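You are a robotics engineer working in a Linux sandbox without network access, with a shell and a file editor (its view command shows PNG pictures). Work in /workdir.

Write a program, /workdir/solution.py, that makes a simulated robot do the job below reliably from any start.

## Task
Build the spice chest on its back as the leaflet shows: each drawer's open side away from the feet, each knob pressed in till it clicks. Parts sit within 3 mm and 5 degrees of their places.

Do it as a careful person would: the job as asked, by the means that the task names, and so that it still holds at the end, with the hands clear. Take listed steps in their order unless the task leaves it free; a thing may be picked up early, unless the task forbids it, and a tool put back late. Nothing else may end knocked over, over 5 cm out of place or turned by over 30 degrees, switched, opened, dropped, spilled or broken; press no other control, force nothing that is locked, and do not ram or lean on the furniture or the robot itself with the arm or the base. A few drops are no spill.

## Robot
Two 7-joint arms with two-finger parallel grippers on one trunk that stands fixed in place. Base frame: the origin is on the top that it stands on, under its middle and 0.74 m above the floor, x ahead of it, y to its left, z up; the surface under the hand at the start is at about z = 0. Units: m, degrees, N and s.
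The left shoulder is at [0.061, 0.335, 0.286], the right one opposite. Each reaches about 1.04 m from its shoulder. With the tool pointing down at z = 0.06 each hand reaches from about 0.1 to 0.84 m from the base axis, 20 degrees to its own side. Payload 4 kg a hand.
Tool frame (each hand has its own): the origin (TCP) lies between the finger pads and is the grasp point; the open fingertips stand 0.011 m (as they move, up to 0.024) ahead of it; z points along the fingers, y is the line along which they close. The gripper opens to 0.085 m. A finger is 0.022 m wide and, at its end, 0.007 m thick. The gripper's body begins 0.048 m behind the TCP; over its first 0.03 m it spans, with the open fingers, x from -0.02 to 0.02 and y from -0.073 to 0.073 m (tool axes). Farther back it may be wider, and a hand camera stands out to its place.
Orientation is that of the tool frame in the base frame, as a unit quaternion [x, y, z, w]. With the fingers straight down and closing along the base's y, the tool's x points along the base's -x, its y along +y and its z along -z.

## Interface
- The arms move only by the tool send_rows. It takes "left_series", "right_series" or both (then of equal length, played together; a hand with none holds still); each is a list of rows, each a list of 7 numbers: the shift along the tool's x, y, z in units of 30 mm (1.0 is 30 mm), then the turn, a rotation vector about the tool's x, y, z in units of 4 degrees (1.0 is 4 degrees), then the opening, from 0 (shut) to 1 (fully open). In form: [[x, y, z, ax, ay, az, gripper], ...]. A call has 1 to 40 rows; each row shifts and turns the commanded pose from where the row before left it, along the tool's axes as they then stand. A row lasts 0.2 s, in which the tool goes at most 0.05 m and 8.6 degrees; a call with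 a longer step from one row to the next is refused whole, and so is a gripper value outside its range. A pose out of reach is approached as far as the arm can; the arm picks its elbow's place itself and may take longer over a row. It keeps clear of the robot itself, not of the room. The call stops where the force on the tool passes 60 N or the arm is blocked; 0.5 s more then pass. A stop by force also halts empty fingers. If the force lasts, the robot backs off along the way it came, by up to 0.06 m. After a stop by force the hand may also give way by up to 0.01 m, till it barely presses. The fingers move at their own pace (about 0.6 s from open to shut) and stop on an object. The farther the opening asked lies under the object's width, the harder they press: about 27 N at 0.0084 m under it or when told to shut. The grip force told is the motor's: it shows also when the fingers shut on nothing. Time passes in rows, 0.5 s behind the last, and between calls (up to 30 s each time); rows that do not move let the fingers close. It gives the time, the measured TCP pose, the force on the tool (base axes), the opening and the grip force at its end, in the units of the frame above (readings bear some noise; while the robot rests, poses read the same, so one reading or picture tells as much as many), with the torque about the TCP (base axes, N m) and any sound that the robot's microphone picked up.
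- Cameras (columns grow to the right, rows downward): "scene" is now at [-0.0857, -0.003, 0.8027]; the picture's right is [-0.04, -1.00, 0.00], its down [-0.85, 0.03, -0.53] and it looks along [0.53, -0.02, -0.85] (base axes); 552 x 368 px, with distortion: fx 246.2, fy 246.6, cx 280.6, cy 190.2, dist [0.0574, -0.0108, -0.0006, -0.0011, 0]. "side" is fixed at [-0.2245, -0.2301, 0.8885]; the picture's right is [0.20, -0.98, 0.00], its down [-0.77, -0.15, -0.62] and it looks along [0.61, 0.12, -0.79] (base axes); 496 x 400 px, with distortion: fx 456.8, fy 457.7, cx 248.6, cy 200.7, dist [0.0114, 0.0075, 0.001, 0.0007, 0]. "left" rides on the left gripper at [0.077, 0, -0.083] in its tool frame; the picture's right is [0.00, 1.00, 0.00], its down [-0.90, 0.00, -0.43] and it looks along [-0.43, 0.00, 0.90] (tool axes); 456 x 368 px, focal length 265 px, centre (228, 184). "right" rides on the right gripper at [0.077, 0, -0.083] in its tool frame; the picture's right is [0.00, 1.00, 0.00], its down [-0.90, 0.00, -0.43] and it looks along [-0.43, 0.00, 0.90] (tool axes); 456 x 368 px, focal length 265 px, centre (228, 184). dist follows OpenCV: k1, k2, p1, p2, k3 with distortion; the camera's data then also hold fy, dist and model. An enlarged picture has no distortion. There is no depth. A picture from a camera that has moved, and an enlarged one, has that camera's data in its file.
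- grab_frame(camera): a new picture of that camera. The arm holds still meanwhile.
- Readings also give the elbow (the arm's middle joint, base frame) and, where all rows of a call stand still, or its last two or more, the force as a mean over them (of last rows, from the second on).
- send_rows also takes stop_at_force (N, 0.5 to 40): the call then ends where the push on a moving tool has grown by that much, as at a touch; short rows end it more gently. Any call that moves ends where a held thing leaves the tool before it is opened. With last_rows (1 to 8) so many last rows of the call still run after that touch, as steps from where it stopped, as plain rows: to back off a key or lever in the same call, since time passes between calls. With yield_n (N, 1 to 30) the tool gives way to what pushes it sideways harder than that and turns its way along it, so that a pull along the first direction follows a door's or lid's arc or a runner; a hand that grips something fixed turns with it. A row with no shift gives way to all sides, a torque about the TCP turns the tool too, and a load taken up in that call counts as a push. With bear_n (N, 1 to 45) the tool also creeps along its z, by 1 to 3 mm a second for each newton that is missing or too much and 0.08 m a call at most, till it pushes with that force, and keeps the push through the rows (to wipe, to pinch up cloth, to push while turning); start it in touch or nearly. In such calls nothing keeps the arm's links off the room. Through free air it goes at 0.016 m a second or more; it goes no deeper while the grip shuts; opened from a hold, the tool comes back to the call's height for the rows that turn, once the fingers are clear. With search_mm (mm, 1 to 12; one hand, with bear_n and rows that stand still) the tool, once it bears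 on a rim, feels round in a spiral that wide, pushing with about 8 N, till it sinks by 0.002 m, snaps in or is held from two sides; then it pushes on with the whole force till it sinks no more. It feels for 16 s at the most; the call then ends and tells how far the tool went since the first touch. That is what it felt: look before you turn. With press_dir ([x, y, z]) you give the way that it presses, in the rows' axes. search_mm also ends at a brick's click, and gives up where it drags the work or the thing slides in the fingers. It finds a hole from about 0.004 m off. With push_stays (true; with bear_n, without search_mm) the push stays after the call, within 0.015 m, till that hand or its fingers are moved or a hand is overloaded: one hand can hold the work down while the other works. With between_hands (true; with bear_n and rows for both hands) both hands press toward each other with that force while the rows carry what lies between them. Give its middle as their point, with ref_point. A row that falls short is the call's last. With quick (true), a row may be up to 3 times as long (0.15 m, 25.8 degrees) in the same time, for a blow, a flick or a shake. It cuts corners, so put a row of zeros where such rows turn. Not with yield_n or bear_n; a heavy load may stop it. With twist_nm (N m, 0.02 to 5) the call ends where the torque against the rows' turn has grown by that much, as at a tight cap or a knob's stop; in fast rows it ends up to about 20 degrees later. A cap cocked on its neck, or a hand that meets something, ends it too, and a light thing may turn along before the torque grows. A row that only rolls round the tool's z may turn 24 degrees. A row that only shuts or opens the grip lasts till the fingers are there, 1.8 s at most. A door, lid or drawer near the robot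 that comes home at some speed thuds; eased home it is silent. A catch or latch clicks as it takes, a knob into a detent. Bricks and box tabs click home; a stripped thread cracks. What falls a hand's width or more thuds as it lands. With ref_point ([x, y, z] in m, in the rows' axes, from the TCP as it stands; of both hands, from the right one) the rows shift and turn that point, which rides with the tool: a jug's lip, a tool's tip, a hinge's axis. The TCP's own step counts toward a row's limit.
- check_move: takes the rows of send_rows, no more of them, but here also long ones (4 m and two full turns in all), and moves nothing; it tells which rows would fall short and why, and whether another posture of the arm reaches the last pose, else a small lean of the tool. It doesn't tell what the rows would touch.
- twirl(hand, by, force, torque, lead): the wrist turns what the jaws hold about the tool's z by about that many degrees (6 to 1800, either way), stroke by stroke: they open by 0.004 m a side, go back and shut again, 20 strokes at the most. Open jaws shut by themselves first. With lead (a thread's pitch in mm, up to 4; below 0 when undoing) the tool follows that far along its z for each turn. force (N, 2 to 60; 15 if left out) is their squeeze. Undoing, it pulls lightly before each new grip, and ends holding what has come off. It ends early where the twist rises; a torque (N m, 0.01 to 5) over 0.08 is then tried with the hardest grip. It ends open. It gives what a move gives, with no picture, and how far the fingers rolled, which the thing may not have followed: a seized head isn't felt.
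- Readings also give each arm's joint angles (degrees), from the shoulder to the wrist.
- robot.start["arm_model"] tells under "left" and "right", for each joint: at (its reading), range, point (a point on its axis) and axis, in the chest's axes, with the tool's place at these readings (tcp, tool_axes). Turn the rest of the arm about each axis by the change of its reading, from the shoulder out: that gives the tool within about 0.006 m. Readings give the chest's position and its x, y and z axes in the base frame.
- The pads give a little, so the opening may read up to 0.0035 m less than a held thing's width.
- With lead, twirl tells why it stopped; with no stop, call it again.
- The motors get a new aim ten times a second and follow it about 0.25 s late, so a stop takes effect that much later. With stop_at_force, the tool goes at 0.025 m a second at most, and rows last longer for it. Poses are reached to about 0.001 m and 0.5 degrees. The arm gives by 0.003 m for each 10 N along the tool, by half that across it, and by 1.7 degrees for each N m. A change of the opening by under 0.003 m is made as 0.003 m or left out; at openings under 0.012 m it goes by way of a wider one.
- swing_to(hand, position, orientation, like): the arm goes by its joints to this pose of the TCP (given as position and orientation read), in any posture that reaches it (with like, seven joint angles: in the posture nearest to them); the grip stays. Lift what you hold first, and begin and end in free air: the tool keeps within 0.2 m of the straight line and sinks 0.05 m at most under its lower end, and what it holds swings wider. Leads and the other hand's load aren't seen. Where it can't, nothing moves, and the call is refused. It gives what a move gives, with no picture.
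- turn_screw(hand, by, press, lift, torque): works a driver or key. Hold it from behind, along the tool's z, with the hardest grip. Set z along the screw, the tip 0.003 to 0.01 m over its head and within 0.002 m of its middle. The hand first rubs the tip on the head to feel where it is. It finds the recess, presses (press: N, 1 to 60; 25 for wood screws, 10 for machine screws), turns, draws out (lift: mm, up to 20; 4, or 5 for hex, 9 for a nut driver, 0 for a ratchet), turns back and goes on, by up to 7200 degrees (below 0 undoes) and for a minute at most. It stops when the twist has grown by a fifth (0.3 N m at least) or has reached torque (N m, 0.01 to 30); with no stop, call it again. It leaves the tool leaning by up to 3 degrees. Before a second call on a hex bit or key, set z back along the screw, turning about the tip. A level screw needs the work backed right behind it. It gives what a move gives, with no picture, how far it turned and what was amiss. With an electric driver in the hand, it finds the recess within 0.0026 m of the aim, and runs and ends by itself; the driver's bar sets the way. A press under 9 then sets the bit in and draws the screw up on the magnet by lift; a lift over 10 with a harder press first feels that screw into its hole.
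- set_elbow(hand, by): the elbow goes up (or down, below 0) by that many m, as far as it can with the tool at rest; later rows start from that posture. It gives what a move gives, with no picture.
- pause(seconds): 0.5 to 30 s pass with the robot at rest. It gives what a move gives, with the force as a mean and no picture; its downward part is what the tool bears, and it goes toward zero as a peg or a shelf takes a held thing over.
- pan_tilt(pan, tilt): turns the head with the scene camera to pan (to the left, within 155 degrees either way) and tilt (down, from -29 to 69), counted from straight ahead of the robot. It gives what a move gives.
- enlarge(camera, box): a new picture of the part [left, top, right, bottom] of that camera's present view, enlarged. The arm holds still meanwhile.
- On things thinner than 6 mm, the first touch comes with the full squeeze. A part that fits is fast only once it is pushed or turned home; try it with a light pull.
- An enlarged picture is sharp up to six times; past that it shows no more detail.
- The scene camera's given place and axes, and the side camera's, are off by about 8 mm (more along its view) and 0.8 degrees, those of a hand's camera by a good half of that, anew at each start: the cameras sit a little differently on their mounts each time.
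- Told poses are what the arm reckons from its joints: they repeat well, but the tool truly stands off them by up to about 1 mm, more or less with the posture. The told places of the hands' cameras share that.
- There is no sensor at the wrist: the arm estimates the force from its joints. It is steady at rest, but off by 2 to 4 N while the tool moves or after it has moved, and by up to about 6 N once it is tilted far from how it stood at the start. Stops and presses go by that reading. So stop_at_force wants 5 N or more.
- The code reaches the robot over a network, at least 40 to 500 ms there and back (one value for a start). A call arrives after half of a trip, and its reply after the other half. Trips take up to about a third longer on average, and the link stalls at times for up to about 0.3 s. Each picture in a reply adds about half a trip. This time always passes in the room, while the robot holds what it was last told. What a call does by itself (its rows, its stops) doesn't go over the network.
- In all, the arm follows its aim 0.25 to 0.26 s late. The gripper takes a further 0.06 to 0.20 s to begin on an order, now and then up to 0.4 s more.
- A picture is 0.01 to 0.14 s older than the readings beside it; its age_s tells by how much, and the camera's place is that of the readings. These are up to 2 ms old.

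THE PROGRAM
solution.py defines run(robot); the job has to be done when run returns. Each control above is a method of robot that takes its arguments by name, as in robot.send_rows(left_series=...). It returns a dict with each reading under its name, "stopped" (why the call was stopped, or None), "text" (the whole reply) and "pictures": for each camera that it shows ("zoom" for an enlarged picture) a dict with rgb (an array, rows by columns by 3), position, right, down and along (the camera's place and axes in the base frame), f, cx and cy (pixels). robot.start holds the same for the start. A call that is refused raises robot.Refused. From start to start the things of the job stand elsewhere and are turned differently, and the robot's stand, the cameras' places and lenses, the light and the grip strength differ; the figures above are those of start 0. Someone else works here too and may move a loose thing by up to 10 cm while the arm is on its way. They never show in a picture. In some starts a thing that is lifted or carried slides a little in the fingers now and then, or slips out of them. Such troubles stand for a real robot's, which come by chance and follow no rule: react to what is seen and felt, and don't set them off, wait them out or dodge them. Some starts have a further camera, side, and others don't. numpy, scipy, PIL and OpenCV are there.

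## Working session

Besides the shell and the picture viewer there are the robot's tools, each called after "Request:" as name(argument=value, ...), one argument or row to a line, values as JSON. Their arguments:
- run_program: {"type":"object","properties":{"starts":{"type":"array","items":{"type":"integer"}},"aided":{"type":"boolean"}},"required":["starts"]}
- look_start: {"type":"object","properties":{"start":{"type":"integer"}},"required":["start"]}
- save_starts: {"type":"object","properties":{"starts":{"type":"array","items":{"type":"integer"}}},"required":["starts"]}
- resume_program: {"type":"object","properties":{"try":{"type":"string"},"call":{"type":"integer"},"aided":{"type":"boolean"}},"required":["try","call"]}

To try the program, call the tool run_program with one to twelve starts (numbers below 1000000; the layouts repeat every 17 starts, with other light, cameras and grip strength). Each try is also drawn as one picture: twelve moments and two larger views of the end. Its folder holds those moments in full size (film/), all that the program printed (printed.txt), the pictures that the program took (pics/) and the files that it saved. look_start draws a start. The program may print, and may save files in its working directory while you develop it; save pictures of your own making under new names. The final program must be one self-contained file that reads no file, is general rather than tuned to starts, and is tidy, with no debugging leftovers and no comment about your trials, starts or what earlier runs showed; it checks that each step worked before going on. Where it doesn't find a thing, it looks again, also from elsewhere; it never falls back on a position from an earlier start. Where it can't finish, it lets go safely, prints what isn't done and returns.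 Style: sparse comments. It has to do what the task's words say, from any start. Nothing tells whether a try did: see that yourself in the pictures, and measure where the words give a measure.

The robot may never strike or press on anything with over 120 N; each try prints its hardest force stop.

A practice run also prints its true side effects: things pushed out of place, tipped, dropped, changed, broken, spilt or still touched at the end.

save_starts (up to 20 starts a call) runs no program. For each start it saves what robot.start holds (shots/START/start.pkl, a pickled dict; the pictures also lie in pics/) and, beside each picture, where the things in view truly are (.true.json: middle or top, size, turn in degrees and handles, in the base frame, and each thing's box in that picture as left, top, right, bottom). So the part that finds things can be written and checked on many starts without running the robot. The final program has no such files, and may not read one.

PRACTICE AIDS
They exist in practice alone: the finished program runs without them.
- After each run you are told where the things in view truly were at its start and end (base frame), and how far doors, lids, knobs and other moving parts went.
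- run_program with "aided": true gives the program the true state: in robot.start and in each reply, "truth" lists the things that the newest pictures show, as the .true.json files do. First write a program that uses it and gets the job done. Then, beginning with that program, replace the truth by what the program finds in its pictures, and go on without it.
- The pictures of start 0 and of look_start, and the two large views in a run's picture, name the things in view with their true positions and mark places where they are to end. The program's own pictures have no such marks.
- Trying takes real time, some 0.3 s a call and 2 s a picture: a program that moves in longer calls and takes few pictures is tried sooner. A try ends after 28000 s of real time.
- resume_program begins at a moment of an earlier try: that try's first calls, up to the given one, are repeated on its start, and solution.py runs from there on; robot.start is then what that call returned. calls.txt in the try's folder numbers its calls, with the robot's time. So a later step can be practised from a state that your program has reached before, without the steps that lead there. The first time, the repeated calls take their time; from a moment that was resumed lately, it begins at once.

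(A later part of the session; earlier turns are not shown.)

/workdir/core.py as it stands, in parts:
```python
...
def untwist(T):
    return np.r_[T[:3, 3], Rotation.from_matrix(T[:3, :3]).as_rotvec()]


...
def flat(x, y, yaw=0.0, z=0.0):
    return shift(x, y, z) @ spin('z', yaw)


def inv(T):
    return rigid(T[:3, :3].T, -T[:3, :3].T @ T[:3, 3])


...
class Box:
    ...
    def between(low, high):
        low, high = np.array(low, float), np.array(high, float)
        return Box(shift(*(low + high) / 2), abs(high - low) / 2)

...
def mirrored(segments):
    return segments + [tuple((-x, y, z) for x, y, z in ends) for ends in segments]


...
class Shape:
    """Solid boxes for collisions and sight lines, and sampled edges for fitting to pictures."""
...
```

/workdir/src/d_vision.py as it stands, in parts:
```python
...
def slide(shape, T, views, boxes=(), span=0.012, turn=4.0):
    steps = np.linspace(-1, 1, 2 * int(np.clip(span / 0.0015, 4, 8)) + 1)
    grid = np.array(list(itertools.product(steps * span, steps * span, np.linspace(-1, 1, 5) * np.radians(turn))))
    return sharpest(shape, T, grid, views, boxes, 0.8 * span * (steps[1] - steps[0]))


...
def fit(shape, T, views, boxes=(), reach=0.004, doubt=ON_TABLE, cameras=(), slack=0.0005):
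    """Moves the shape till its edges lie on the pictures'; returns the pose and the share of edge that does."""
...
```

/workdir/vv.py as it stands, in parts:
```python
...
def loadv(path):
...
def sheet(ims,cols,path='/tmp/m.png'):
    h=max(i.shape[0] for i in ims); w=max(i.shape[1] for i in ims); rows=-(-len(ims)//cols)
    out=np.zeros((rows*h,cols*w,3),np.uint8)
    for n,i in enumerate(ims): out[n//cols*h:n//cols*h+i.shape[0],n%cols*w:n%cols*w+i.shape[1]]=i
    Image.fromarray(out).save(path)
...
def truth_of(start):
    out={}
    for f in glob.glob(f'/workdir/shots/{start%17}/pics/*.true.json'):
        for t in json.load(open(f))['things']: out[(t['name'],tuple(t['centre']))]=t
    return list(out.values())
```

```bash
cd /workdir && cat vv.py t_det.py t_prep.py tail_collect.py rec.py mock.py t_mock.py mont.py; cat /tmp/summ.txt | head -150
```

```text
from core import *
import pickle,glob,sys,time
from PIL import Image
def loadv(path):
    d=pickle.load(open(path+'/views.pkl','rb')); cams={}
    for n,c in d['cameras'].items():
        cams[n]=Camera.__new__(Camera); cams[n].__dict__.update(c)
    views=[]
    for tag,vd,name,fing in d['views']:
        v=View.__new__(View); v.__dict__.update(vd); v.rgb=cv2.imdecode(vd['rgb'],-1); v.open=cv2.imdecode(vd['open'],-1)
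        v.image=cv2.GaussianBlur(v.rgb.astype(np.float32),(0,0),0.7); v.camera=cams[name]; v.fingers=[Box(*b) for b in fing]; v.tag=tag
        views.append(v)
    return d,cams,views
def overlay(v,items,boxes=(),k=2,reach=0.0005,shade=True):
    im=(v.rgb*(.6+.4*v.mask()[...,None]) if shade else v.rgb).astype(np.uint8); im=cv2.resize(im,None,fx=k,fy=k,interpolation=cv2.INTER_CUBIC)
    for shape,T in items:
        o=observe(shape,T,v,boxes,reach)
        if o is None: continue
        px=v.project(apply(T,o[0])); e=abs(((px-o[1])*o[2]).sum(1)); sl=max(0.8,0.0003*v.f/norm(v.T[:3,3]-T[:3,3]))
        for p,ok,ee in zip(px,o[3],e):
            cv2.circle(im,tuple(((p+.5)*k-.5).round().astype(int)),1,(0,255,0) if ok and ee<sl else (255,0,255) if ok else (0,0,255),-1)
    return im
def sheet(ims,cols,path='/tmp/m.png'):
    h=max(i.shape[0] for i in ims); w=max(i.shape[1] for i in ims); rows=-(-len(ims)//cols)
    out=np.zeros((rows*h,cols*w,3),np.uint8)
    for n,i in enumerate(ims): out[n//cols*h:n//cols*h+i.shape[0],n%cols*w:n%cols*w+i.shape[1]]=i
    Image.fromarray(out).save(path)
import json,os
def truth_of(start):
    out={}
    for f in glob.glob(f'/workdir/shots/{start%17}/pics/*.true.json'):
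        for t in json.load(open(f))['things']: out[(t['name'],tuple(t['centre']))]=t
    return list(out.values())
from vv import *
np.set_printoptions(suppress=True,linewidth=170)
def err(th,truth):
    key={'rack':'single','knob block':'single','knob':'turned'}.get(th.shape.name,th.shape.name[:6])
    c=[t for t in truth if t['name'].startswith(key) or (key=='double' and t['name'].startswith('single'))]
    t=min(c,key=lambda t:norm(th.middle[:2]-t['centre'][:2]))
    return t,f"{th.shape.name[:6]}{((th.middle[:2]-t['centre'][:2])*1000).round().astype(int)}"+('' if key=='turned' else f"{(heading(th.T[:3,0])-t['yaw']+90)%180-90:.0f}")
for run in sys.argv[1:]:
    d,c,V=loadv(run); truth=d.get('truth') or truth_of(int(run.split('start')[1])); t0=time.time()
    S=[v for v in V[2:] if v.tag=='survey']; things=[Thing(CARCASS,d['chest']),Thing(EASEL,d['easel'])]
    B=lambda *o:[b for t in things if t not in o for b in t.boxes()]
    plan=Plan()
    for n,W in (('scene',V[:1]),('right',V[6:10]),('left',V[12:16])): c[n].learn_tint(W,B() if n!='scene' else ())
    print(run,[np.round(k.tint.astype(float),2).tolist() for k in c.values()])
    block=find_green(BLOCK,S,B(),plan); things+=[block]
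    rack=find_green(RACK,S,B(),plan)
    R=[v for v in V if v.tag=='rack']
    boards,q=find_boards(rack.T,R or S,B()); things+=boards+[rack]
    D=find_drawers(S,B(),Plan(cell=.002)); things+=D
    K=find_knobs(S,B()); things+=K
    print('   ',round(time.time()-t0,1),'s',*[err(t,truth)[1] for t in D+[rack]+boards+K],'boards',round(q,2),'knobs',len(K))
    out=[]
    for b in boards[:2]:
        t=err(b,truth)[0]
        for side in (1,-1):
            true=t['name'].startswith('double') or side*np.cos(np.radians(heading(b.T[:3,0])-t['yaw']))>0
            out.append(('G' if true else 'plain',[round(float(x),2) for x in (grooved(b,side,v,B(b)) for v in R) if x is not None]))
    print('   ',out); out=[]
    for b in D:
        t=err(b,truth)[0]
        for side in (1,-1):
            true=side*np.cos(np.radians(heading(b.T[:3,0])-t['yaw']))>0
            for v in V:
                if v.tag=='drawer' and norm(v.project(b.middle)-v.size/2)<120:
                    T,q=fit(b.shape,b.T,[v],B(b),.003); x=hollow(Thing(b.shape,T),side,v,B(b))
                    if x is not None: out.append(f"{'O' if true else 'c'}{x:.2f}({q:.2f})")
    print('   ',*out)
    ims=[overlay(v,[(t.shape,t.T) for t in things[1:]],k=1,reach=.001) for v in S[:4]+S[8:10]+S[14:]+R+[v for v in V if v.tag=='drawer'][:1]]
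    sheet(ims,4,'/tmp/d_'+run.split('start')[1]+'.png')
from vv import *
for run in sys.argv[1:]:
    d,c,V=loadv(run)
    for k in c.values(): k.mount=np.eye(4)
    T0,q0=find_carcass(V[0],Plan(cell=.004)); qs=[q0]; d['chest']=levelled(T0)
    for W in (V[6:10],V[12:16]): d['chest'],q=calibrate(levelled(d['chest']),W); qs.append(q)
    qs.append(calibrate(d['chest'],[V[1]],FIXED)[1]); print(run,'cal',np.round(qs,2),[np.round(k.tints,2).tolist() for k in c.values()])
    d['easel']=fit(EASEL, levelled(d['easel']), V[2:19], reach=0.012, doubt=(0.01, 0.01, 0.001, 0.005, 0.005, 0.03))[0]
    d['cameras']={n:k.__dict__ for n,k in c.items()}
    pickle.dump(d,open(run+'/views.pkl','wb'))

import json
def run(robot):
    r = Recorder(robot); out = {}
    try:
        s = Surveyor(r)
        keep = []
        look = s.look
        def look2(name, around=None, zoom=5.0):
            v = look(name, around, zoom); keep.append((tag[0], v)); return v
        s.look = look2; tag = ['survey']
        s.begin()
        truth = {}
        for _, _, d in r.log:
            if isinstance(d, dict):
                tr = d.get('truth', [])
                for t in (tr['things'] if isinstance(tr, dict) else tr):
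                    truth[(t['name'], tuple(np.round(t['centre'], 2)))] = t
        truth = list(truth.values()); out['truth'] = truth
        for t in truth:
            c = t['centre']
            if t['name'].startswith('single'):
                for side in (90, -90):
                    tag[0] = 'rack'
                    arm = s.visit(viewpoints((c[0], c[1], 0.07), [0.2], [20], [t['yaw'] + side + d for d in (0, 25, -25)]), penalties=[0, 1, 1])
                    if arm: s.look(arm.name, Box(flat(c[0], c[1], t['yaw'], 0.05), (0.1, 0.06, 0.04)).corners())
        for t in sorted(truth, key=lambda t: -t['centre'][1]):
            c = t['centre']
            if 'drawer' in t['name']:
                for side in (90, -90):
                    tag[0] = 'drawer'
                    arm = s.visit(viewpoints((c[0], c[1], 0.05), [0.24], [35, 22], [t['yaw'] + side + d for d in (0, 30, -30)]), penalties=[0, 1, 1, 2, 3, 3])
                    if arm: s.look(arm.name, Box(flat(c[0], c[1], t['yaw'], 0.04), np.array(t['size']) / 2).corners(0.01))
    except Exception:
        traceback.print_exc(file=__import__('sys').stdout)
    out['views'] = [(t, {k: (cv2.imencode('.png', np.ascontiguousarray(x))[1] if k in ('rgb', 'open') else x) for k, x in v.__dict__.items() if k not in ('image', 'camera', 'fingers')}, v.camera.name, [(b.T, b.half) for b in v.fingers]) for t, v in keep]
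    out['cameras'] = {n: c.__dict__ for n, c in s.cameras.items()}
    out['easel'], out['chest'] = s.easel.T, s.chest.T
    pickle.dump(out, open('views.pkl', 'wb'))
    print('clock', [d['clock'] for _, _, d in r.log if isinstance(d, dict) and 'clock' in d][-1], 'calls', len(r.log))


import io, pickle, time, traceback
from PIL import Image
class Recorder:
    def __init__(s, robot):
        s._r = robot; s.log = []; s.start = robot.start; s.Refused = robot.Refused; s.truth = {}
        s.note(None, None, robot.start)
    def note(s, name, args, reply):
        d = dict(reply)
        if d.get('pictures'):
            d['pictures'] = {k: dict(p, rgb=cv2.imencode('.png', np.ascontiguousarray(p['rgb']))[1]) for k, p in d['pictures'].items()}
        s.log.append((name, args, d))
    def __getattr__(s, name):
        def f(**a):
            try:
                reply = getattr(s._r, name)(**a)
            except s.Refused as e:
                s.log.append((name, a, str(e))); print('REFUSED', name, str(e)[:200]); raise
            s.note(name, a, reply)
            return reply
        return f
    def save(s):
        pickle.dump(s.log, open('log.pkl', 'wb'))
"""Kinematic stand-in: follows rows with min-norm IK; no pictures."""
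from core import *
import pickle
class Mock:
    class Refused(Exception): pass
    def __init__(s, start):
        s.start=pickle.load(open(f'/workdir/shots/{start}/start.pkl','rb')); s.arms={n:Arm(n,s.start) for n in ('left','right')}
        for a in s.arms.values(): a.T=a.forward(a.q[None])[0][0]
        s.rows=0; s.swings=0
    def reply(s):
        d={'stopped':None,'text':''}
        for n,a in s.arms.items():
            d.update({n+'_position':a.T[:3,3],n+'_orientation':Rotation.from_matrix(a.T[:3,:3]).as_quat(),n+'_joint angles':np.degrees(a.q),n+'_opening':a.opening,n+'_force':[0,0,0]})
        return d
    def send_rows(s,**k):
        for n,a in s.arms.items():
            for r in k.get(n+'_series',[]):
                assert norm(r[:3])*.03<=.05 and norm(r[3:6])*4<=8.6
                a.T=a.T@twist(np.r_[np.array(r[:3])*.03,np.radians(np.array(r[3:6])*4)]); a.q=a.solve([a.T],seed=a.q)[0][0]; a.opening=r[6]*.085; s.rows+=1
        return s.reply()
    def swing_to(s,hand,position,orientation,like):
        s.arms[hand].q=np.radians(like); s.swings+=1; return s.reply()
    def pause(s,**k): return s.reply()
    pan_tilt=pause
from mock import *
import json,time
for st in range(17):
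    m=Mock(st); s=Surveyor(m); t=time.time()
    for arm in s.arms: s.move(arm, raised(arm.T, max(0.36 - arm.T[2, 3], 0)))
    s.things=[anything(0.28)]
    try:
        for arm in s.arms: s.park(arm)
    except Trouble as e: print(e)
    print(st,m.rows,m.swings,np.degrees(s.arms[0].q).round(),np.degrees(s.arms[1].q).round(),round(time.time()-t,1))
import sys
from PIL import Image, ImageDraw
def mont(files, cols, out='/tmp/m.png', scale=1):
    ims=[Image.open(f).convert('RGB') for f in files]
    if scale!=1: ims=[i.resize((int(i.width*scale),int(i.height*scale)),Image.LANCZOS) for i in ims]
    w=max(i.width for i in ims); h=max(i.height for i in ims)
    W=Image.new('RGB',(w*cols,h*((len(ims)+cols-1)//cols)))
    for i,im in enumerate(ims):
        ImageDraw.Draw(im).text((3,3),files[i].split('/')[-1],fill=(255,255,0))
        W.paste(im,((i%cols)*w,(i//cols)*h))
    W.save(out)
if __name__=='__main__':
    mont(sys.argv[3:],int(sys.argv[1]),scale=float(sys.argv[2]))
--- 0 [0.5355, 0.0926, 0.2787] [0.3839, -0.2545, 0.3698] [-2.3, 58.0] ['scene', 'right', 'left', 'side'] [-0.0857 -0.003   0.8027] [0.0002, -0.0001, 0.2859]
   spice chest ca [0.444, 0.035, 0.047] [0.208, 0.203, 0.094] 84.0 0
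   single groove  [0.176, 0.049, 0.046] [0.173, 0.008, 0.08] 5.0 0
   double groove  [0.172, 0.091, 0.046] [0.173, 0.008, 0.08] 5.0 0
   wide divider [0.135, 0.003, 0.046] [0.048, 0.008, 0.08] 5.0 0
   narrow divider [0.225, 0.012, 0.046] [0.04, 0.008, 0.08] 5.0 0
   long drawer bo [0.807, 0.195, 0.04] [0.165, 0.051, 0.08] -110.0 0
   deep drawer bo [0.681, -0.026, 0.04] [0.078, 0.043, 0.08] 61.0 0
   deep drawer bo [0.819, -0.051, 0.04] [0.078, 0.043, 0.08] 167.0 0
   shallow drawer [0.641, 0.07, 0.04] [0.078, 0.035, 0.08] -178.0 0
   shallow drawer [0.655, -0.161, 0.04] [0.078, 0.035, 0.08] -10.0 0
   turned walnut  [0.327, -0.124, 0.008]  -148.0 78
   turned walnut  [0.136, -0.179, 0.008]  -98.0 78
   turned walnut  [0.404, -0.197, 0.008]  -27.0 78
   turned walnut  [0.286, -0.066, 0.008]  -134.0 77
   turned walnut  [0.222, 0.157, 0.008]  -122.0 78
   turned walnut  [0.096, -0.159, 0.008]  -6.0 78
--- 1 [0.4492, 0.098, 0.2845] [0.4206, -0.1856, 0.3498] [-1.8, 56.7] ['scene', 'right', 'left', 'side'] [-0.0839 -0.0024  0.8046] [0.0001, -0.0001, 0.2858]
   spice chest ca [0.47, -0.004, 0.047] [0.208, 0.203, 0.094] 0.0 0
   single groove  [0.182, 0.079, 0.046] [0.173, 0.008, 0.08] -15.0 0
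   double groove  [0.193, 0.12, 0.046] [0.173, 0.008, 0.08] -15.0 0
   wide divider [0.128, 0.05, 0.046] [0.048, 0.008, 0.08] -15.0 0
   narrow divider [0.215, 0.027, 0.046] [0.04, 0.008, 0.08] -15.0 0
   long drawer bo [0.696, -0.022, 0.04] [0.165, 0.051, 0.08] -59.0 0
   deep drawer bo [0.851, -0.115, 0.04] [0.078, 0.043, 0.08] 149.0 0
   deep drawer bo [0.726, -0.234, 0.04] [0.078, 0.043, 0.08] -102.0 0
   shallow drawer [0.431, -0.217, 0.04] [0.078, 0.035, 0.08] -96.0 0
   shallow drawer [0.884, 0.048, 0.04] [0.078, 0.035, 0.08] -76.0 0
   turned walnut  [0.335, 0.092, 0.008]  -139.0 78
   turned walnut  [0.362, -0.19, 0.008]  -152.0 78
   turned walnut  [0.108, -0.088, 0.008]  -152.0 78
   turned walnut  [0.305, -0.065, 0.009]  157.0 85
   turned walnut  [0.32, -0.153, 0.008]  38.0 78
   turned walnut  [0.273, -0.216, 0.008]  -130.0 78
--- 2 [0.4066, 0.422, 0.2932] [0.3759, 0.0051, 0.3252] [22.6, 59.6] ['scene', 'right', 'left', 'side'] [-0.0931  0.0278  0.8008] [-0.0002, -0.0001, 0.2857]
   spice chest ca [0.207, 0.16, 0.047] [0.208, 0.203, 0.094] 7.0 0
   single groove  [0.435, 0.497, 0.046] [0.173, 0.008, 0.08] -82.0 0
   double groove  [0.477, 0.502, 0.046] [0.173, 0.008, 0.08] -82.0 0
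   wide divider [0.387, 0.536, 0.046] [0.048, 0.008, 0.08] -82.0 0
   narrow divider [0.399, 0.447, 0.046] [0.04, 0.008, 0.08] -82.0 0
   long drawer bo [0.175, -0.058, 0.04] [0.165, 0.051, 0.08] -104.0 0
   deep drawer bo [0.41, 0.113, 0.04] [0.078, 0.043, 0.08] 93.0 0
   deep drawer bo [0.288, -0.04, 0.04] [0.078, 0.043, 0.08] -69.0 0
   shallow drawer [0.438, -0.05, 0.04] [0.078, 0.035, 0.08] 11.0 0
   shallow drawer [0.375, -0.21, 0.04] [0.078, 0.035, 0.08] -78.0 0
   turned walnut  [0.157, 0.543, 0.008]  94.0 78
   turned walnut  [0.239, 0.361, 0.008]  -5.0 78
   turned walnut  [0.385, 0.303, 0.008]  -56.0 78
   turned walnut  [0.105, 0.511, 0.008]  74.0 78
   turned walnut  [0.122, 0.423, 0.008]  -37.0 78
   turned walnut  [0.377, 0.357, 0.008]  131.0 78
--- 3 [0.4233, 0.6223, 0.2762] [0.3717, 0.0582, 0.3344] [21.6, 63.2] ['scene', 'right', 'left', 'side'] [-0.0972  0.0249  0.7964] [0.0, -0.0, 0.2857]
   spice chest ca [0.274, 0.23, 0.047] [0.208, 0.203, 0.094] -81.0 0
   single groove  [0.399, 0.493, 0.046] [0.173, 0.008, 0.08] -88.0 0
   double groove  [0.441, 0.495, 0.046] [0.173, 0.008, 0.08] -88.0 0
   wide divider [0.355, 0.537, 0.046] [0.048, 0.008, 0.08] -88.0 0
   narrow divider [0.359, 0.447, 0.046] [0.04, 0.008, 0.08] -88.0 0
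   long drawer bo [0.17, -0.063, 0.04] [0.165, 0.051, 0.08] 67.0 0
   deep drawer bo [0.47, 0.196, 0.04] [0.078, 0.043, 0.08] -33.0 0
   deep drawer bo [0.288, -0.186, 0.04] [0.078, 0.043, 0.08] 142.0 0
   shallow drawer [0.366, -0.01, 0.04] [0.078, 0.035, 0.08] -45.0 0
   shallow drawer [0.473, -0.078, 0.04] [0.078, 0.035, 0.08] 26.0 0
   turned walnut  [0.133, 0.541, 0.008]  136.0 78
   turned walnut  [0.184, 0.597, 0.008]  -83.0 78
   turned walnut  [0.205, 0.392, 0.008]  132.0 78
   turned walnut  [0.306, 0.627, 0.008]  25.0 78
   turned walnut  [0.457, 0.368, 0.008]  -27.0 78
   turned walnut  [0.126, 0.238, 0.008]  -109.0 78
--- 4 [0.3912, 0.4904, 0.3662] [0.3712, 0.0612, 0.293] [20.8, 63.9] ['scene', 'right', 'left', 'side'] [-0.0977  0.0237  0.7956] [0.0, 0.0001, 0.2858]
   spice chest ca [0.296, 0.23, 0.047] [0.208, 0.203, 0.094] -90.0 0
   single groove  [0.321, 0.496, 0.046] [0.173, 0.008, 0.08] -92.0 0
   double groove  [0.363, 0.494, 0.046] [0.173, 0.008, 0.08] -92.0 0
   wide divider [0.281, 0.542, 0.046] [0.048, 0.008, 0.08] -92.0 0
   narrow divider [0.277, 0.453, 0.046] [0.04, 0.008, 0.08] -92.0 0
   long drawer bo [0.135, 0.012, 0.04] [0.165, 0.051, 0.08] -72.0 0
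   deep drawer bo [0.296, 0.003, 0.04] [0.078, 0.043, 0.08] -23.0 0
   deep drawer bo [0.51, 0.034, 0.04] [0.078, 0.043, 0.08] 14.0 0
   shallow drawer [0.444, 0.18, 0.04] [0.078, 0.035, 0.08] -111.0 0
   shallow drawer [0.522, -0.121, 0.04] [0.078, 0.035, 0.08] 31.0 0
   turned walnut  [0.187, 0.632, 0.008]  -50.0 78
   turned walnut  [0.437, 0.445, 0.008]  98.0 78
   turned walnut  [0.176, 0.312, 0.008]  -45.0 78
   turned walnut  [0.094, 0.397, 0.008]  -158.0 78
   turned walnut  [0.124, 0.511, 0.008]  171.0 78
   turned walnut  [0.121, 0.593, 0.008]  121.0 78
--- 5 [0.4235, 0.5311, 0.2734] [0.3763, 0.0156, 0.2969] [25.4, 63.4] ['scene', 'right', 'left', 'side'] [-0.0991  0.029   0.7962] [-0.0002, -0.0002, 0.2857]
   spice chest ca [0.275, 0.141, 0.047] [0.208, 0.203, 0.094] 178.0 0
   single groove  [0.393, 0.458, 0.046] [0.173, 0.008, 0.08] -104.0 0
   double groove  [0.434, 0.448, 0.046] [0.173, 0.008, 0.08] -104.0 0
   wide divider [0.363, 0.511, 0.046] [0.048, 0.008, 0.08] -104.0 0
   narrow divider [0.342, 0.424, 0.046] [0.04, 0.008, 0.08] -104.0 0
   long drawer bo [0.116, -0.021, 0.04] [0.165, 0.051, 0.08] -96.0 0
   deep drawer bo [0.367, -0.04, 0.04] [0.078, 0.043, 0.08] 152.0 0
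   deep drawer bo [0.45, -0.191, 0.04] [0.078, 0.043, 0.08] 145.0 0
   shallow drawer [0.244, -0.17, 0.04] [0.078, 0.035, 0.08] -93.0 0
   shallow drawer [0.428, 0.144, 0.04] [0.078, 0.035, 0.08] -111.0 0
   turned walnut  [0.359, 0.625, 0.008]  62.0 78
   turned walnut  [0.1, 0.162, 0.008]  140.0 78
   turned walnut  [0.456, 0.307, 0.008]  177.0 78
   turned walnut  [0.135, 0.55, 0.008]  62.0 78
   turned walnut  [0.226, 0.597, 0.008]  114.0 78
   turned walnut  [0.129, 0.576, 0.008]  -99.0 78
--- 6 [0.4875, 0.3136, 0.283] [0.3673, -0.0804, 0.3589] [12.0, 68.8] ['scene', 'right', 'left', 'side'] [-0.1016  0.0124  0.7902] [-0.0001, 0.0001, 0.286]
   spice chest ca [0.315, -0.019, 0.047] [0.208, 0.203, 0.094] 9.0 0
   single groove  [0.27, 0.228, 0.046] [0.173, 0.008, 0.08] -87.0 0
   double groove  [0.312, 0.23, 0.046] [0.173, 0.008, 0.08] -87.0 0
   wide divider [0.226, 0.271, 0.046] [0.048, 0.008, 0.08] -87.0 0
   narrow divider [0.23, 0.181, 0.046] [0.04, 0.008, 0.08] -87.0 0
   long drawer bo [0.101, -0.001, 0.04] [0.165, 0.051, 0.08] 86.0 0
   deep drawer bo [0.285, -0.277, 0.04] [0.078, 0.043, 0.08] 51.0 0
   deep drawer bo [0.132, -0.158, 0.04] [0.078, 0.043, 0.08] -125.0 0
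   shallow drawer [-0.066, -0.137, 0.04] [0.078, 0.035, 0.08] 62.0 0
   shallow drawer [0.468, -0.301, 0.04] [0.078, 0.035, 0.08] 8.0 0
   turned walnut  [0.423, 0.186, 0.008]  -84.0 78
   turned walnut  [0.093, 0.203, 0.008]  -7.0 78
   turned walnut  [0.135, 0.339, 0.008]  38.0 78
   turned walnut  [0.385, 0.324, 0.008]  71.0 78
   turned walnut  [0.078, 0.144, 0.008]  -73.0 78
   turned walnut  [0.368, 0.194, 0.008]  -147.0 78
--- 7 [0.4465, 0.1099, 0.2977] [0.4123, -0.203, 0.3734] [-3.0, 62.6] ['scene', 'right', 'left', 'side'] [-0.0916 -0.0036  0.7971] [0.0, -0.0002, 0.2856]
   spice chest ca [0.314, -0.033, 0.047] [0.208, 0.203, 0.094] -96.0 0
   single groove  [0.343, 0.199, 0.046] [0.173, 0.008, 0.08] -80.0 0
   double groove  [0.384, 0.207, 0.046] [0.173, 0.008, 0.08] -80.0 0
   wide divider [0.293, 0.237, 0.046] [0.048, 0.008, 0.08] -80.0 0
   narrow divider [0.309, 0.148, 0.046] [0.04, 0.008, 0.08] -80.0 0
   long drawer bo [0.511, -0.359, 0.04] [0.165, 0.051, 0.08] 116.0 0
   deep drawer bo [0.2, -0.193, 0.04] [0.078, 0.043, 0.08] 14.0 0
   deep drawer bo [0.365, -0.196, 0.04] [0.078, 0.043, 0.08] 11.0 0
   shallow drawer [0.39, -0.315, 0.04] [0.078, 0.035, 0.08] -95.0 0
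   shallow drawer [0.322, -0.405, 0.04] [0.078, 0.035, 0.08] 98.0 0
   turned walnut  [0.133, 0.302, 0.008]  130.0 78
   turned walnut  [0.479, 0.132, 0.008]  -10.0 78
   turned walnut  [0.104, 0.015, 0.008]  158.0 78
   turned walnut  [0.446, 0.163, 0.008]  -177.0 78
   turned walnut  [0.149, 0.228, 0.008]  68.0 78
   turned walnut  [0.106, 0.193, 0.008]  -154.0 78
--- 8 [0.4292, 0.1645, 0.3003] [0.4337, -0.1535, 0.3562] [0.4, 64.2] ['scene', 'right', 'left', 'side'] [-9.380e-02  4.000e-04  7.952e-01] [-0.0001, -0.0002, 0.286]
   spice chest ca [0.296, -0.07, 0.047] [0.208, 0.203, 0.094] -90.0 0
   single groove  [0.329, 0.237, 0.046] [0.173, 0.008, 0.08] -85.0 0
   double groove  [0.371, 0.24, 0.046] [0.173, 0.008, 0.08] -85.0 0
   wide divider [0.283, 0.278, 0.046] [0.048, 0.008, 0.08] -85.0 0
   narrow divider [0.291, 0.188, 0.046] [0.04, 0.008, 0.08] -85.0 0
   long drawer bo [0.058, -0.167, 0.04] [0.165, 0.051, 0.08] -138.0 0
   deep drawer bo [0.28, -0.252, 0.04] [0.078, 0.043, 0.08] -86.0 0
   deep drawer bo [0.44, -0.365, 0.04] [0.078, 0.043, 0.08] -32.0 0
   shallow drawer [0.451, 0.017, 0.04] [0.078, 0.035, 0.08] 107.0 0
   shallow drawer [0.465, -0.103, 0.04] [0.078, 0.035, 0.08] -92.0 0
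   turned walnut  [0.421, 0.106, 0.008]  -130.0 78
   turned walnut  [0.427, 0.242, 0.008]  -152.0 78
   turned walnut  [0.227, 0.31, 0.008]  53.0 78
```

View /workdir/start0/pics/000_scene.png

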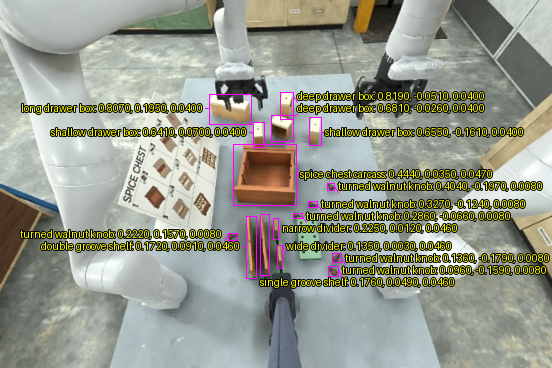

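```bash
cd /workdir && cat /tmp/summ.txt | tail -n +151 | grep -v knob | cut -c1-90; cat > /tmp/r.py <<'E'
import sys; sys.path.insert(0,'/workdir')
from vv import *
ims=[]
for run in ['007_start0','008_start3','008_start11']:
    d,c,V=loadv('/workdir/runs/'+run)
    for v in V:
        if v.tag=='rack': ims.append(cv2.resize(v.rgb,None,fx=1.6,fy=1.6,interpolation=cv2.INTER_CUBIC))
sheet(ims[:4],2)
E
python /tmp/r.py
```

```text
   turned walnut  [0.187, 0.298, 0.008]  -143.0 78
   turned walnut  [0.085, -0.018, 0.008]  -135.0 78
   turned walnut  [0.158, 0.003, 0.008]  68.0 78
--- 9 [0.4493, 0.0963, 0.2898] [0.4693, -0.275, 0.3066] [-2.8, 54.6] ['scene', 'right', 'l
   spice chest ca [0.564, -0.091, 0.047] [0.208, 0.203, 0.094] 93.0 0
   single groove  [0.258, -0.028, 0.046] [0.173, 0.008, 0.08] -1.0 0
   double groove  [0.259, 0.014, 0.046] [0.173, 0.008, 0.08] -1.0 0
   wide divider [0.212, -0.069, 0.046] [0.048, 0.008, 0.08] -1.0 0
   narrow divider [0.302, -0.07, 0.046] [0.04, 0.008, 0.08] -1.0 0
   long drawer bo [0.754, -0.159, 0.04] [0.165, 0.051, 0.08] -94.0 0
   deep drawer bo [0.409, 0.097, 0.04] [0.078, 0.043, 0.08] 177.0 0
   deep drawer bo [0.896, -0.094, 0.04] [0.078, 0.043, 0.08] -35.0 0
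   shallow drawer [0.747, 0.004, 0.04] [0.078, 0.035, 0.08] 132.0 0
   shallow drawer [0.889, 0.082, 0.04] [0.078, 0.035, 0.08] 102.0 0
   turned walnut  [0.36, -0.146, 0.008]  -149.0 78
   turned walnut  [0.386, -0.26, 0.008]  -53.0 78
   turned walnut  [0.373, -0.196, 0.008]  -30.0 78
   turned walnut  [0.406, -0.238, 0.008]  86.0 78
   turned walnut  [0.381, 0.046, 0.008]  95.0 78
   turned walnut  [0.607, -0.252, 0.008]  121.0 78
--- 10 [0.1647, 0.6536, 0.3441] [0.3758, 0.0073, 0.3351] [17.7, 62.9] ['scene', 'right', '
   spice chest ca [0.293, 0.261, 0.047] [0.208, 0.203, 0.094] -4.0 0
   single groove  [0.348, 0.53, 0.046] [0.173, 0.008, 0.08] -94.0 0
   double groove  [0.39, 0.526, 0.046] [0.173, 0.008, 0.08] -94.0 0
   wide divider [0.31, 0.578, 0.046] [0.048, 0.008, 0.08] -94.0 0
   narrow divider [0.303, 0.488, 0.046] [0.04, 0.008, 0.08] -94.0 0
   long drawer bo [0.214, -0.136, 0.04] [0.165, 0.051, 0.08] 146.0 0
   deep drawer bo [0.103, 0.144, 0.04] [0.078, 0.043, 0.08] -35.0 0
   deep drawer bo [0.24, 0.082, 0.04] [0.078, 0.043, 0.08] 174.0 0
   shallow drawer [0.353, 0.013, 0.04] [0.078, 0.035, 0.08] 10.0 0
   shallow drawer [0.575, -0.085, 0.04] [0.078, 0.035, 0.08] 164.0 0
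   turned walnut  [0.131, 0.454, 0.008]  -70.0 78
   turned walnut  [0.426, 0.332, 0.008]  138.0 78
   turned walnut  [0.086, 0.211, 0.008]  -175.0 78
   turned walnut  [0.458, 0.519, 0.008]  22.0 78
   turned walnut  [0.19, 0.576, 0.008]  141.0 78
   turned walnut  [0.133, 0.281, 0.008]  92.0 77
--- 11 [0.4388, 0.1364, 0.3424] [0.4279, -0.167, 0.3559] [-9.5, 55.7] ['scene', 'right', '
   spice chest ca [0.474, -0.12, 0.047] [0.208, 0.203, 0.094] -90.0 0
   single groove  [0.241, -0.026, 0.046] [0.173, 0.008, 0.08] 3.0 0
   double groove  [0.239, 0.016, 0.046] [0.173, 0.008, 0.08] 3.0 0
   wide divider [0.199, -0.07, 0.046] [0.048, 0.008, 0.08] 3.0 0
   narrow divider [0.289, -0.065, 0.046] [0.04, 0.008, 0.08] 3.0 0
   long drawer bo [0.667, -0.269, 0.04] [0.165, 0.051, 0.08] -107.0 0
   deep drawer bo [0.793, -0.153, 0.04] [0.078, 0.043, 0.08] -63.0 0
   deep drawer bo [0.685, -0.101, 0.04] [0.078, 0.043, 0.08] -31.0 0
   shallow drawer [0.72, 0.037, 0.04] [0.078, 0.035, 0.08] 83.0 0
   shallow drawer [0.866, 0.053, 0.04] [0.078, 0.035, 0.08] -104.0 0
   turned walnut  [0.281, -0.205, 0.008]  -164.0 78
   turned walnut  [0.407, 0.079, 0.008]  -161.0 78
   turned walnut  [0.558, 0.091, 0.008]  -32.0 78
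   turned walnut  [0.158, -0.16, 0.008]  26.0 78
   turned walnut  [0.204, -0.24, 0.008]  -81.0 78
   turned walnut  [0.182, 0.08, 0.008]  -1.0 78
--- 12 [0.3865, 0.4937, 0.3553] [0.3725, 0.0504, 0.35] [17.9, 64.7] ['scene', 'right', 'le
   spice chest ca [0.152, 0.15, 0.047] [0.208, 0.203, 0.094] -87.0 0
   single groove  [0.318, 0.431, 0.046] [0.173, 0.008, 0.08] -87.0 0
   double groove  [0.36, 0.433, 0.046] [0.173, 0.008, 0.08] -87.0 0
   wide divider [0.274, 0.474, 0.046] [0.048, 0.008, 0.08] -87.0 0
   narrow divider [0.278, 0.384, 0.046] [0.04, 0.008, 0.08] -87.0 0
   long drawer bo [0.216, -0.071, 0.04] [0.165, 0.051, 0.08] -173.0 0
   deep drawer bo [0.368, 0.182, 0.04] [0.078, 0.043, 0.08] -29.0 0
   deep drawer bo [0.488, -0.248, 0.04] [0.078, 0.043, 0.08] -90.0 0
   shallow drawer [0.377, -0.092, 0.04] [0.078, 0.035, 0.08] 151.0 0
   shallow drawer [0.397, 0.02, 0.04] [0.078, 0.035, 0.08] 91.0 0
   turned walnut  [0.143, 0.368, 0.008]  178.0 78
   turned walnut  [0.427, 0.386, 0.008]  -106.0 78
   turned walnut  [0.14, 0.319, 0.008]  134.0 78
   turned walnut  [0.44, 0.263, 0.008]  93.0 78
   turned walnut  [0.1, 0.466, 0.008]  111.0 78
   turned walnut  [0.406, 0.341, 0.008]  149.0 78
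--- 13 [0.407, 0.4761, 0.3507] [0.3744, 0.0339, 0.3486] [14.7, 61.5] ['scene', 'right', 'l
   spice chest ca [0.279, 0.119, 0.047] [0.208, 0.203, 0.094] -91.0 0
   single groove  [0.335, 0.4, 0.046] [0.173, 0.008, 0.08] -89.0 0
   double groove  [0.377, 0.4, 0.046] [0.173, 0.008, 0.08] -89.0 0
   wide divider [0.293, 0.444, 0.046] [0.048, 0.008, 0.08] -89.0 0
   narrow divider [0.294, 0.354, 0.046] [0.04, 0.008, 0.08] -89.0 0
   long drawer bo [0.275, -0.247, 0.04] [0.165, 0.051, 0.08] -59.0 0
   deep drawer bo [0.234, -0.044, 0.04] [0.078, 0.043, 0.08] 40.0 0
   deep drawer bo [0.478, -0.261, 0.04] [0.078, 0.043, 0.08] -16.0 0
   shallow drawer [0.443, -0.06, 0.04] [0.078, 0.035, 0.08] 83.0 0
   shallow drawer [0.444, 0.056, 0.04] [0.078, 0.035, 0.08] -58.0 0
   turned walnut  [0.444, 0.262, 0.008]  -55.0 78
   turned walnut  [0.143, 0.234, 0.008]  70.0 77
   turned walnut  [0.152, 0.518, 0.008]  -143.0 78
   turned walnut  [0.377, 0.262, 0.008]  -61.0 78
   turned walnut  [0.453, 0.394, 0.008]  -74.0 78
   turned walnut  [0.243, 0.482, 0.009]  -125.0 82
--- 14 [0.3892, 0.5106, 0.3602] [0.3763, 0.0033, 0.3125] [17.6, 60.7] ['scene', 'right', '
   spice chest ca [0.28, 0.235, 0.047] [0.208, 0.203, 0.094] -89.0 0
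   single groove  [0.339, 0.481, 0.046] [0.173, 0.008, 0.08] -86.0 0
   double groove  [0.381, 0.483, 0.046] [0.173, 0.008, 0.08] -86.0 0
   wide divider [0.294, 0.523, 0.046] [0.048, 0.008, 0.08] -86.0 0
   narrow divider [0.3, 0.433, 0.046] [0.04, 0.008, 0.08] -86.0 0
   long drawer bo [0.209, 0.01, 0.04] [0.165, 0.051, 0.08] 93.0 0
   deep drawer bo [0.301, -0.075, 0.04] [0.078, 0.043, 0.08] -44.0 0
   deep drawer bo [0.318, -0.219, 0.04] [0.078, 0.043, 0.08] 92.0 0
   shallow drawer [0.456, 0.123, 0.04] [0.078, 0.035, 0.08] 54.0 0
   shallow drawer [0.429, -0.136, 0.04] [0.078, 0.035, 0.08] -109.0 0
   turned walnut  [0.2, 0.386, 0.008]  -67.0 78
   turned walnut  [0.127, 0.204, 0.008]  -59.0 78
   turned walnut  [0.171, 0.61, 0.008]  18.0 78
   turned walnut  [0.46, 0.389, 0.008]  167.0 78
   turned walnut  [0.075, 0.518, 0.008]  -179.0 78
   turned walnut  [0.512, 0.316, 0.008]  16.0 78
--- 15 [0.3891, 0.4919, 0.2952] [0.3733, 0.0472, 0.3227] [15.4, 62.1] ['scene', 'right', '
   spice chest ca [0.293, 0.227, 0.047] [0.208, 0.203, 0.094] -90.0 0
   single groove  [0.315, 0.507, 0.046] [0.173, 0.008, 0.08] -90.0 0
   double groove  [0.357, 0.507, 0.046] [0.173, 0.008, 0.08] -90.0 0
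   wide divider [0.273, 0.552, 0.046] [0.048, 0.008, 0.08] -90.0 0
   narrow divider [0.273, 0.462, 0.046] [0.04, 0.008, 0.08] -90.0 0
   long drawer bo [0.16, -0.058, 0.04] [0.165, 0.051, 0.08] -101.0 0
   deep drawer bo [0.343, 0.02, 0.04] [0.078, 0.043, 0.08] 113.0 0
   deep drawer bo [0.313, -0.089, 0.04] [0.078, 0.043, 0.08] 40.0 0
   shallow drawer [0.468, 0.238, 0.04] [0.078, 0.035, 0.08] -159.0 0
   shallow drawer [0.5, -0.129, 0.04] [0.078, 0.035, 0.08] 148.0 0
   turned walnut  [0.493, 0.327, 0.008]  17.0 78
   turned walnut  [0.198, 0.369, 0.008]  41.0 78
   turned walnut  [0.428, 0.444, 0.008]  -12.0 78
   turned walnut  [0.193, 0.424, 0.008]  168.0 78
   turned walnut  [0.14, 0.16, 0.008]  83.0 78
   shelf rack [0.315, 0.507, 0.01] [0.184, 0.116, 0.02] -90.0 0
--- 16 [0.4028, 0.5055, 0.3768] [0.3735, 0.0466, 0.2492] [16.5, 63.4] ['scene', 'right', '
   spice chest ca [0.296, 0.23, 0.047] [0.208, 0.203, 0.094] -90.0 0
   single groove  [0.355, 0.494, 0.046] [0.173, 0.008, 0.08] -93.0 0
   double groove  [0.397, 0.492, 0.046] [0.173, 0.008, 0.08] -93.0 0
   wide divider [0.316, 0.541, 0.046] [0.048, 0.008, 0.08] -93.0 0
   narrow divider [0.311, 0.451, 0.046] [0.04, 0.008, 0.08] -93.0 0
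   long drawer bo [0.235, -0.077, 0.04] [0.165, 0.051, 0.08] -105.0 0
   deep drawer bo [0.408, 0.061, 0.04] [0.078, 0.043, 0.08] 140.0 0
   deep drawer bo [0.45, -0.058, 0.04] [0.078, 0.043, 0.08] -133.0 0
   shallow drawer [0.131, 0.07, 0.04] [0.078, 0.035, 0.08] 35.0 0
   shallow drawer [0.361, -0.214, 0.04] [0.078, 0.035, 0.08] 80.0 0
   turned walnut  [0.211, 0.413, 0.008]  -171.0 78
   turned walnut  [0.127, 0.487, 0.008]  60.0 77
   turned walnut  [0.451, 0.406, 0.008]  -177.0 78
   turned walnut  [0.414, 0.271, 0.008]  98.0 78
   turned walnut  [0.15, 0.224, 0.008]  -22.0 78
   turned walnut  [0.416, 0.359, 0.008]  149.0 78
```

View /tmp/m.png

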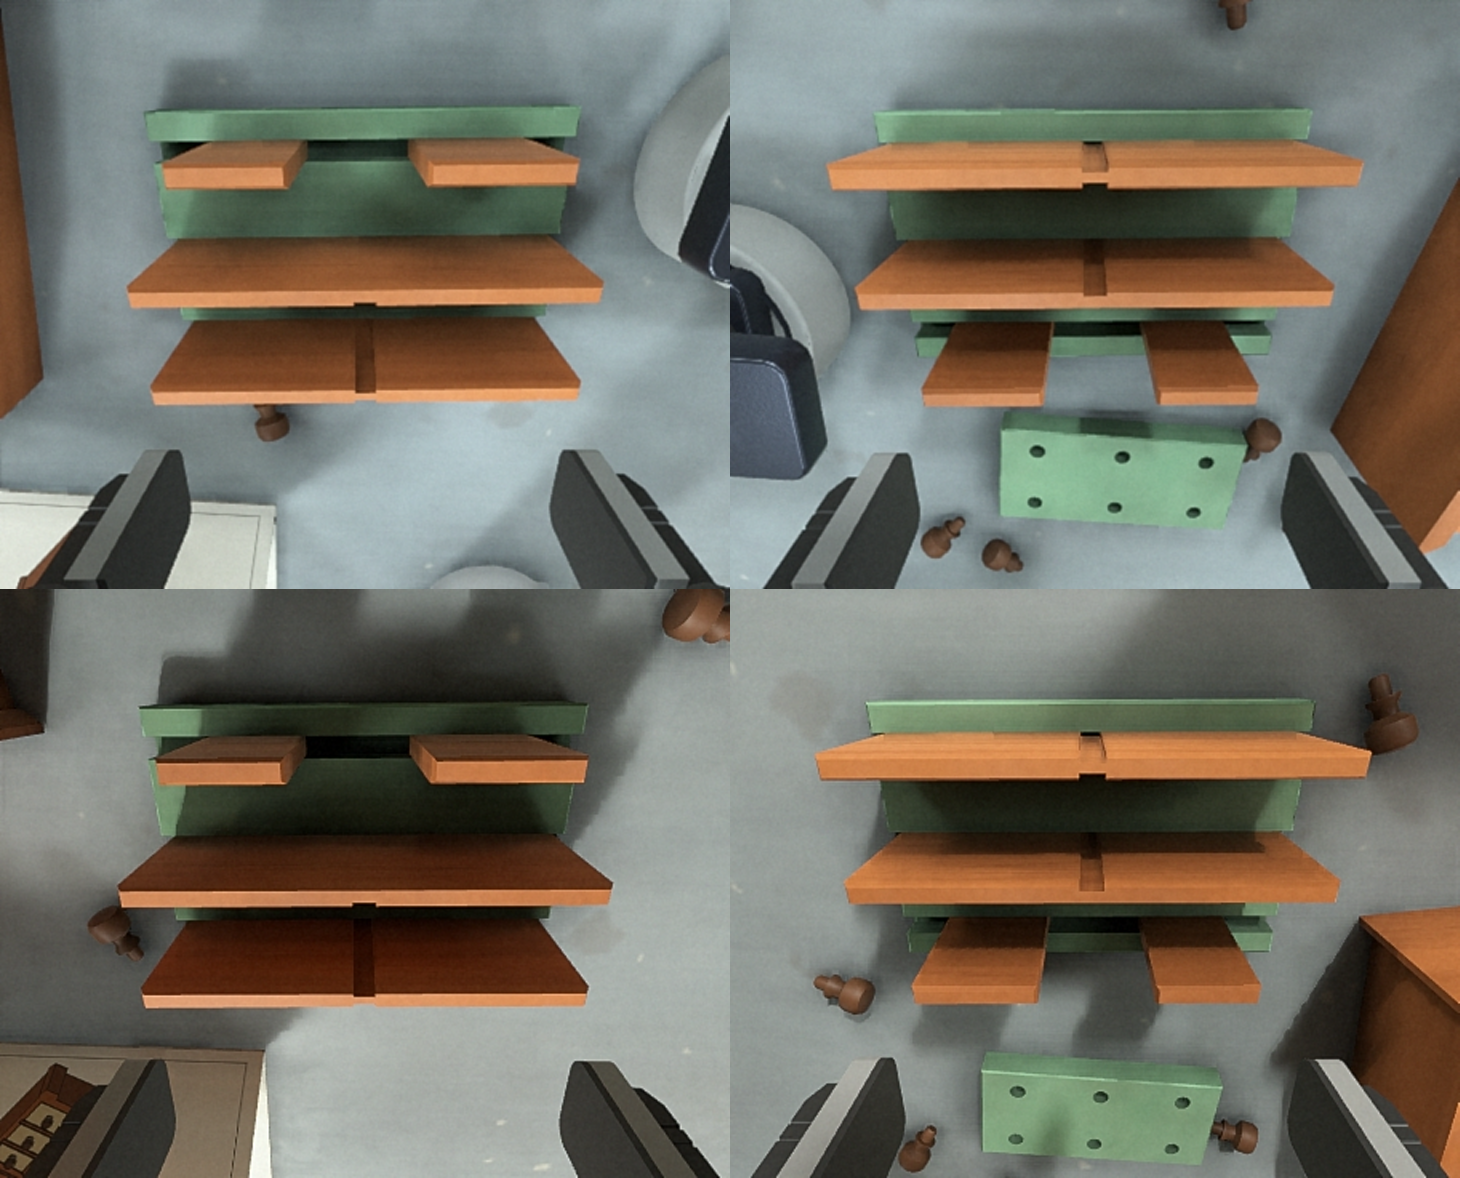

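```bash
cd /workdir && cat > /tmp/r.py <<'E'
import sys; sys.path.insert(0,'/workdir')
from vv import *
np.set_printoptions(suppress=True,linewidth=170,precision=2)
def brd(length,b,top,notch):
    a=length/2
    spans = [(0.006, a)] if notch else [(0, a)]
    segments = [((x0, y, top), (x1, y, top)) for x0, x1 in spans for y in (-b, b)]
    segments += [((a, -b, top), (a, b, top))] + [((a, y, 0.03), (a, y, top)) for y in (-b, b)]
    return Shape('b', 'red', [Box.between((-a, -b, 0), (a, b, top))], mirrored(segments))
for run in ['007_start0','007_start2','008_start1','008_start3','008_start11','008_start12','008_start14']:
    d,c,V=loadv('/workdir/runs/'+run); truth=d.get('truth') or truth_of(int(run.split('start')[1]))
    R=[v for v in V if v.tag=='rack']
    B=[t for t in truth if any(k in t['name'] for k in ('groove','divider'))]
    for t in B:
        others=[Box(flat(*o['centre'][:2],o['yaw'],0.046),np.array(o['size'])/2) for o in B if o is not t]
        res=[]
        for L,b,top in [(0,.004,.08),(0,.004,.0785),(0,.0035,.08),(0,.003,.08),(-.002,.004,.08),(-.002,.003,.08)]:
            S=brd(t['size'][0]+L,b,top,'groove' in t['name'])
            T,q=fit(S,slide(S,flat(*t['centre'][:2],t['yaw'],0.006),R,others,.004,1),R,others,.002,doubt=(.01,.01,.002,.02,.002,.1),slack=.0003)
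            res.append(q)
            if len(res)==1: e=untwist(inv(flat(*t['centre'][:2],t['yaw'],0.006))@T)*(1000,1000,1000,57,57,57)
        print(run,len(R),t['name'][:6],np.array(res),e)
E
python /tmp/r.py
```

```text
007_start0 2 single [0.7  0.7  0.52 0.84 0.4  0.85] [ 0.42  0.22 -2.71 -0.31 -0.03  0.65]
007_start0 2 double [0.68 0.69 0.58 0.83 0.5  0.8 ] [ 0.27  0.17 -2.91 -0.27 -0.    0.7 ]
007_start0 2 wide d [0.85 0.85 0.53 0.72 0.6  0.59] [ 1.07 -0.22 -2.21 -0.4   0.    0.46]
007_start0 2 narrow [0.79 0.8  0.61 0.65 0.41 0.53] [ 0.31  0.08 -2.   -0.24 -0.01  0.22]
007_start2 2 single [0.56 0.72 0.41 0.83 0.71 0.84] [-0.9   1.44 -0.55  1.62  0.03 -0.24]
007_start2 2 double [0.66 0.68 0.49 0.82 0.64 0.79] [-1.6  -0.4  -2.97 -0.39  0.02 -0.23]
007_start2 2 wide d [0.89 0.89 0.67 0.84 0.42 0.73] [-0.9   0.54 -2.66 -0.06  0.02 -0.33]
007_start2 2 narrow [0.71 0.91 0.61 0.64 0.69 0.56] [-0.94  0.88  1.04  0.06  0.   -0.35]
008_start1 2 single [0.65 0.65 0.38 0.82 0.64 0.83] [ 1.27  0.5  -2.59  0.41 -0.02  0.13]
008_start1 2 double [0.64 0.67 0.49 0.81 0.64 0.78] [ 1.23 -1.17 -2.2  -0.61 -0.01  0.12]
008_start1 2 wide d [0.57 0.79 0.59 0.66 0.48 0.52] [ 1.37 -0.99 -0.19 -0.14  0.01 -1.13]
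008_start1 2 narrow [0.82 0.85 0.67 0.76 0.63 0.63] [ 0.96 -0.48 -1.7  -0.19 -0.03 -0.2 ]
008_start3 2 single [0.63 0.69 0.53 0.79 0.42 0.77] [-0.43 -0.35 -0.78 -1.49  0.    0.75]
008_start3 2 double [0.6  0.67 0.61 0.77 0.68 0.76] [-0.44  0.66  0.01 -0.36 -0.01  0.79]
008_start3 2 wide d [0.7  0.6  0.62 0.65 0.63 0.59] [ 1.17  1.23 -1.02 -0.42 -0.    1.01]
008_start3 2 narrow [0.89 0.87 0.54 0.59 0.58 0.5 ] [ 0.63  0.67 -2.61 -0.17 -0.02  0.91]
008_start11 2 single [0.65 0.65 0.53 0.83 0.48 0.84] [-0.17  0.65 -3.04 -0.15  0.01  0.95]
008_start11 2 double [0.59 0.65 0.45 0.8  0.62 0.77] [-0.67  0.62 -0.12 -0.67 -0.03  0.94]
008_start11 2 wide d [0.82 0.86 0.59 0.63 0.62 0.59] [-0.    0.01 -2.07  0.08  0.02  0.99]
008_start11 2 narrow [0.6  0.78 0.5  0.64 0.55 0.56] [-0.12  0.63  0.35  0.11  0.01  1.62]
008_start12 2 single [0.54 0.55 0.58 0.84 0.68 0.86] [-0.64 -0.98 -1.79  0.14 -0.01 -0.93]
008_start12 2 double [0.54 0.54 0.57 0.81 0.65 0.82] [ 1.26 -2.07 -1.56 -0.69 -0.02 -0.86]
008_start12 2 wide d [0.86 0.84 0.54 0.66 0.61 0.59] [-0.02 -1.07 -1.98 -0.2   0.   -0.93]
008_start12 2 narrow [0.83 0.85 0.57 0.67 0.62 0.59] [-0.82 -2.01 -1.63 -0.43  0.01 -0.63]
008_start14 2 single [0.6  0.6  0.53 0.82 0.38 0.8 ] [ 0.77 -0.32 -2.58 -0.23  0.   -0.09]
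008_start14 2 double [0.61 0.61 0.57 0.72 0.63 0.7 ] [ 0.08 -0.54 -2.29 -0.53 -0.03  0.03]
008_start14 2 wide d [0.75 0.81 0.59 0.7  0.52 0.59] [ 1.22 -0.13 -1.87 -0.05 -0.    0.01]
008_start14 2 narrow [0.73 0.87 0.57 0.69 0.6  0.51] [ 0.81 -0.15  0.61  0.11 -0.    0.04]
```

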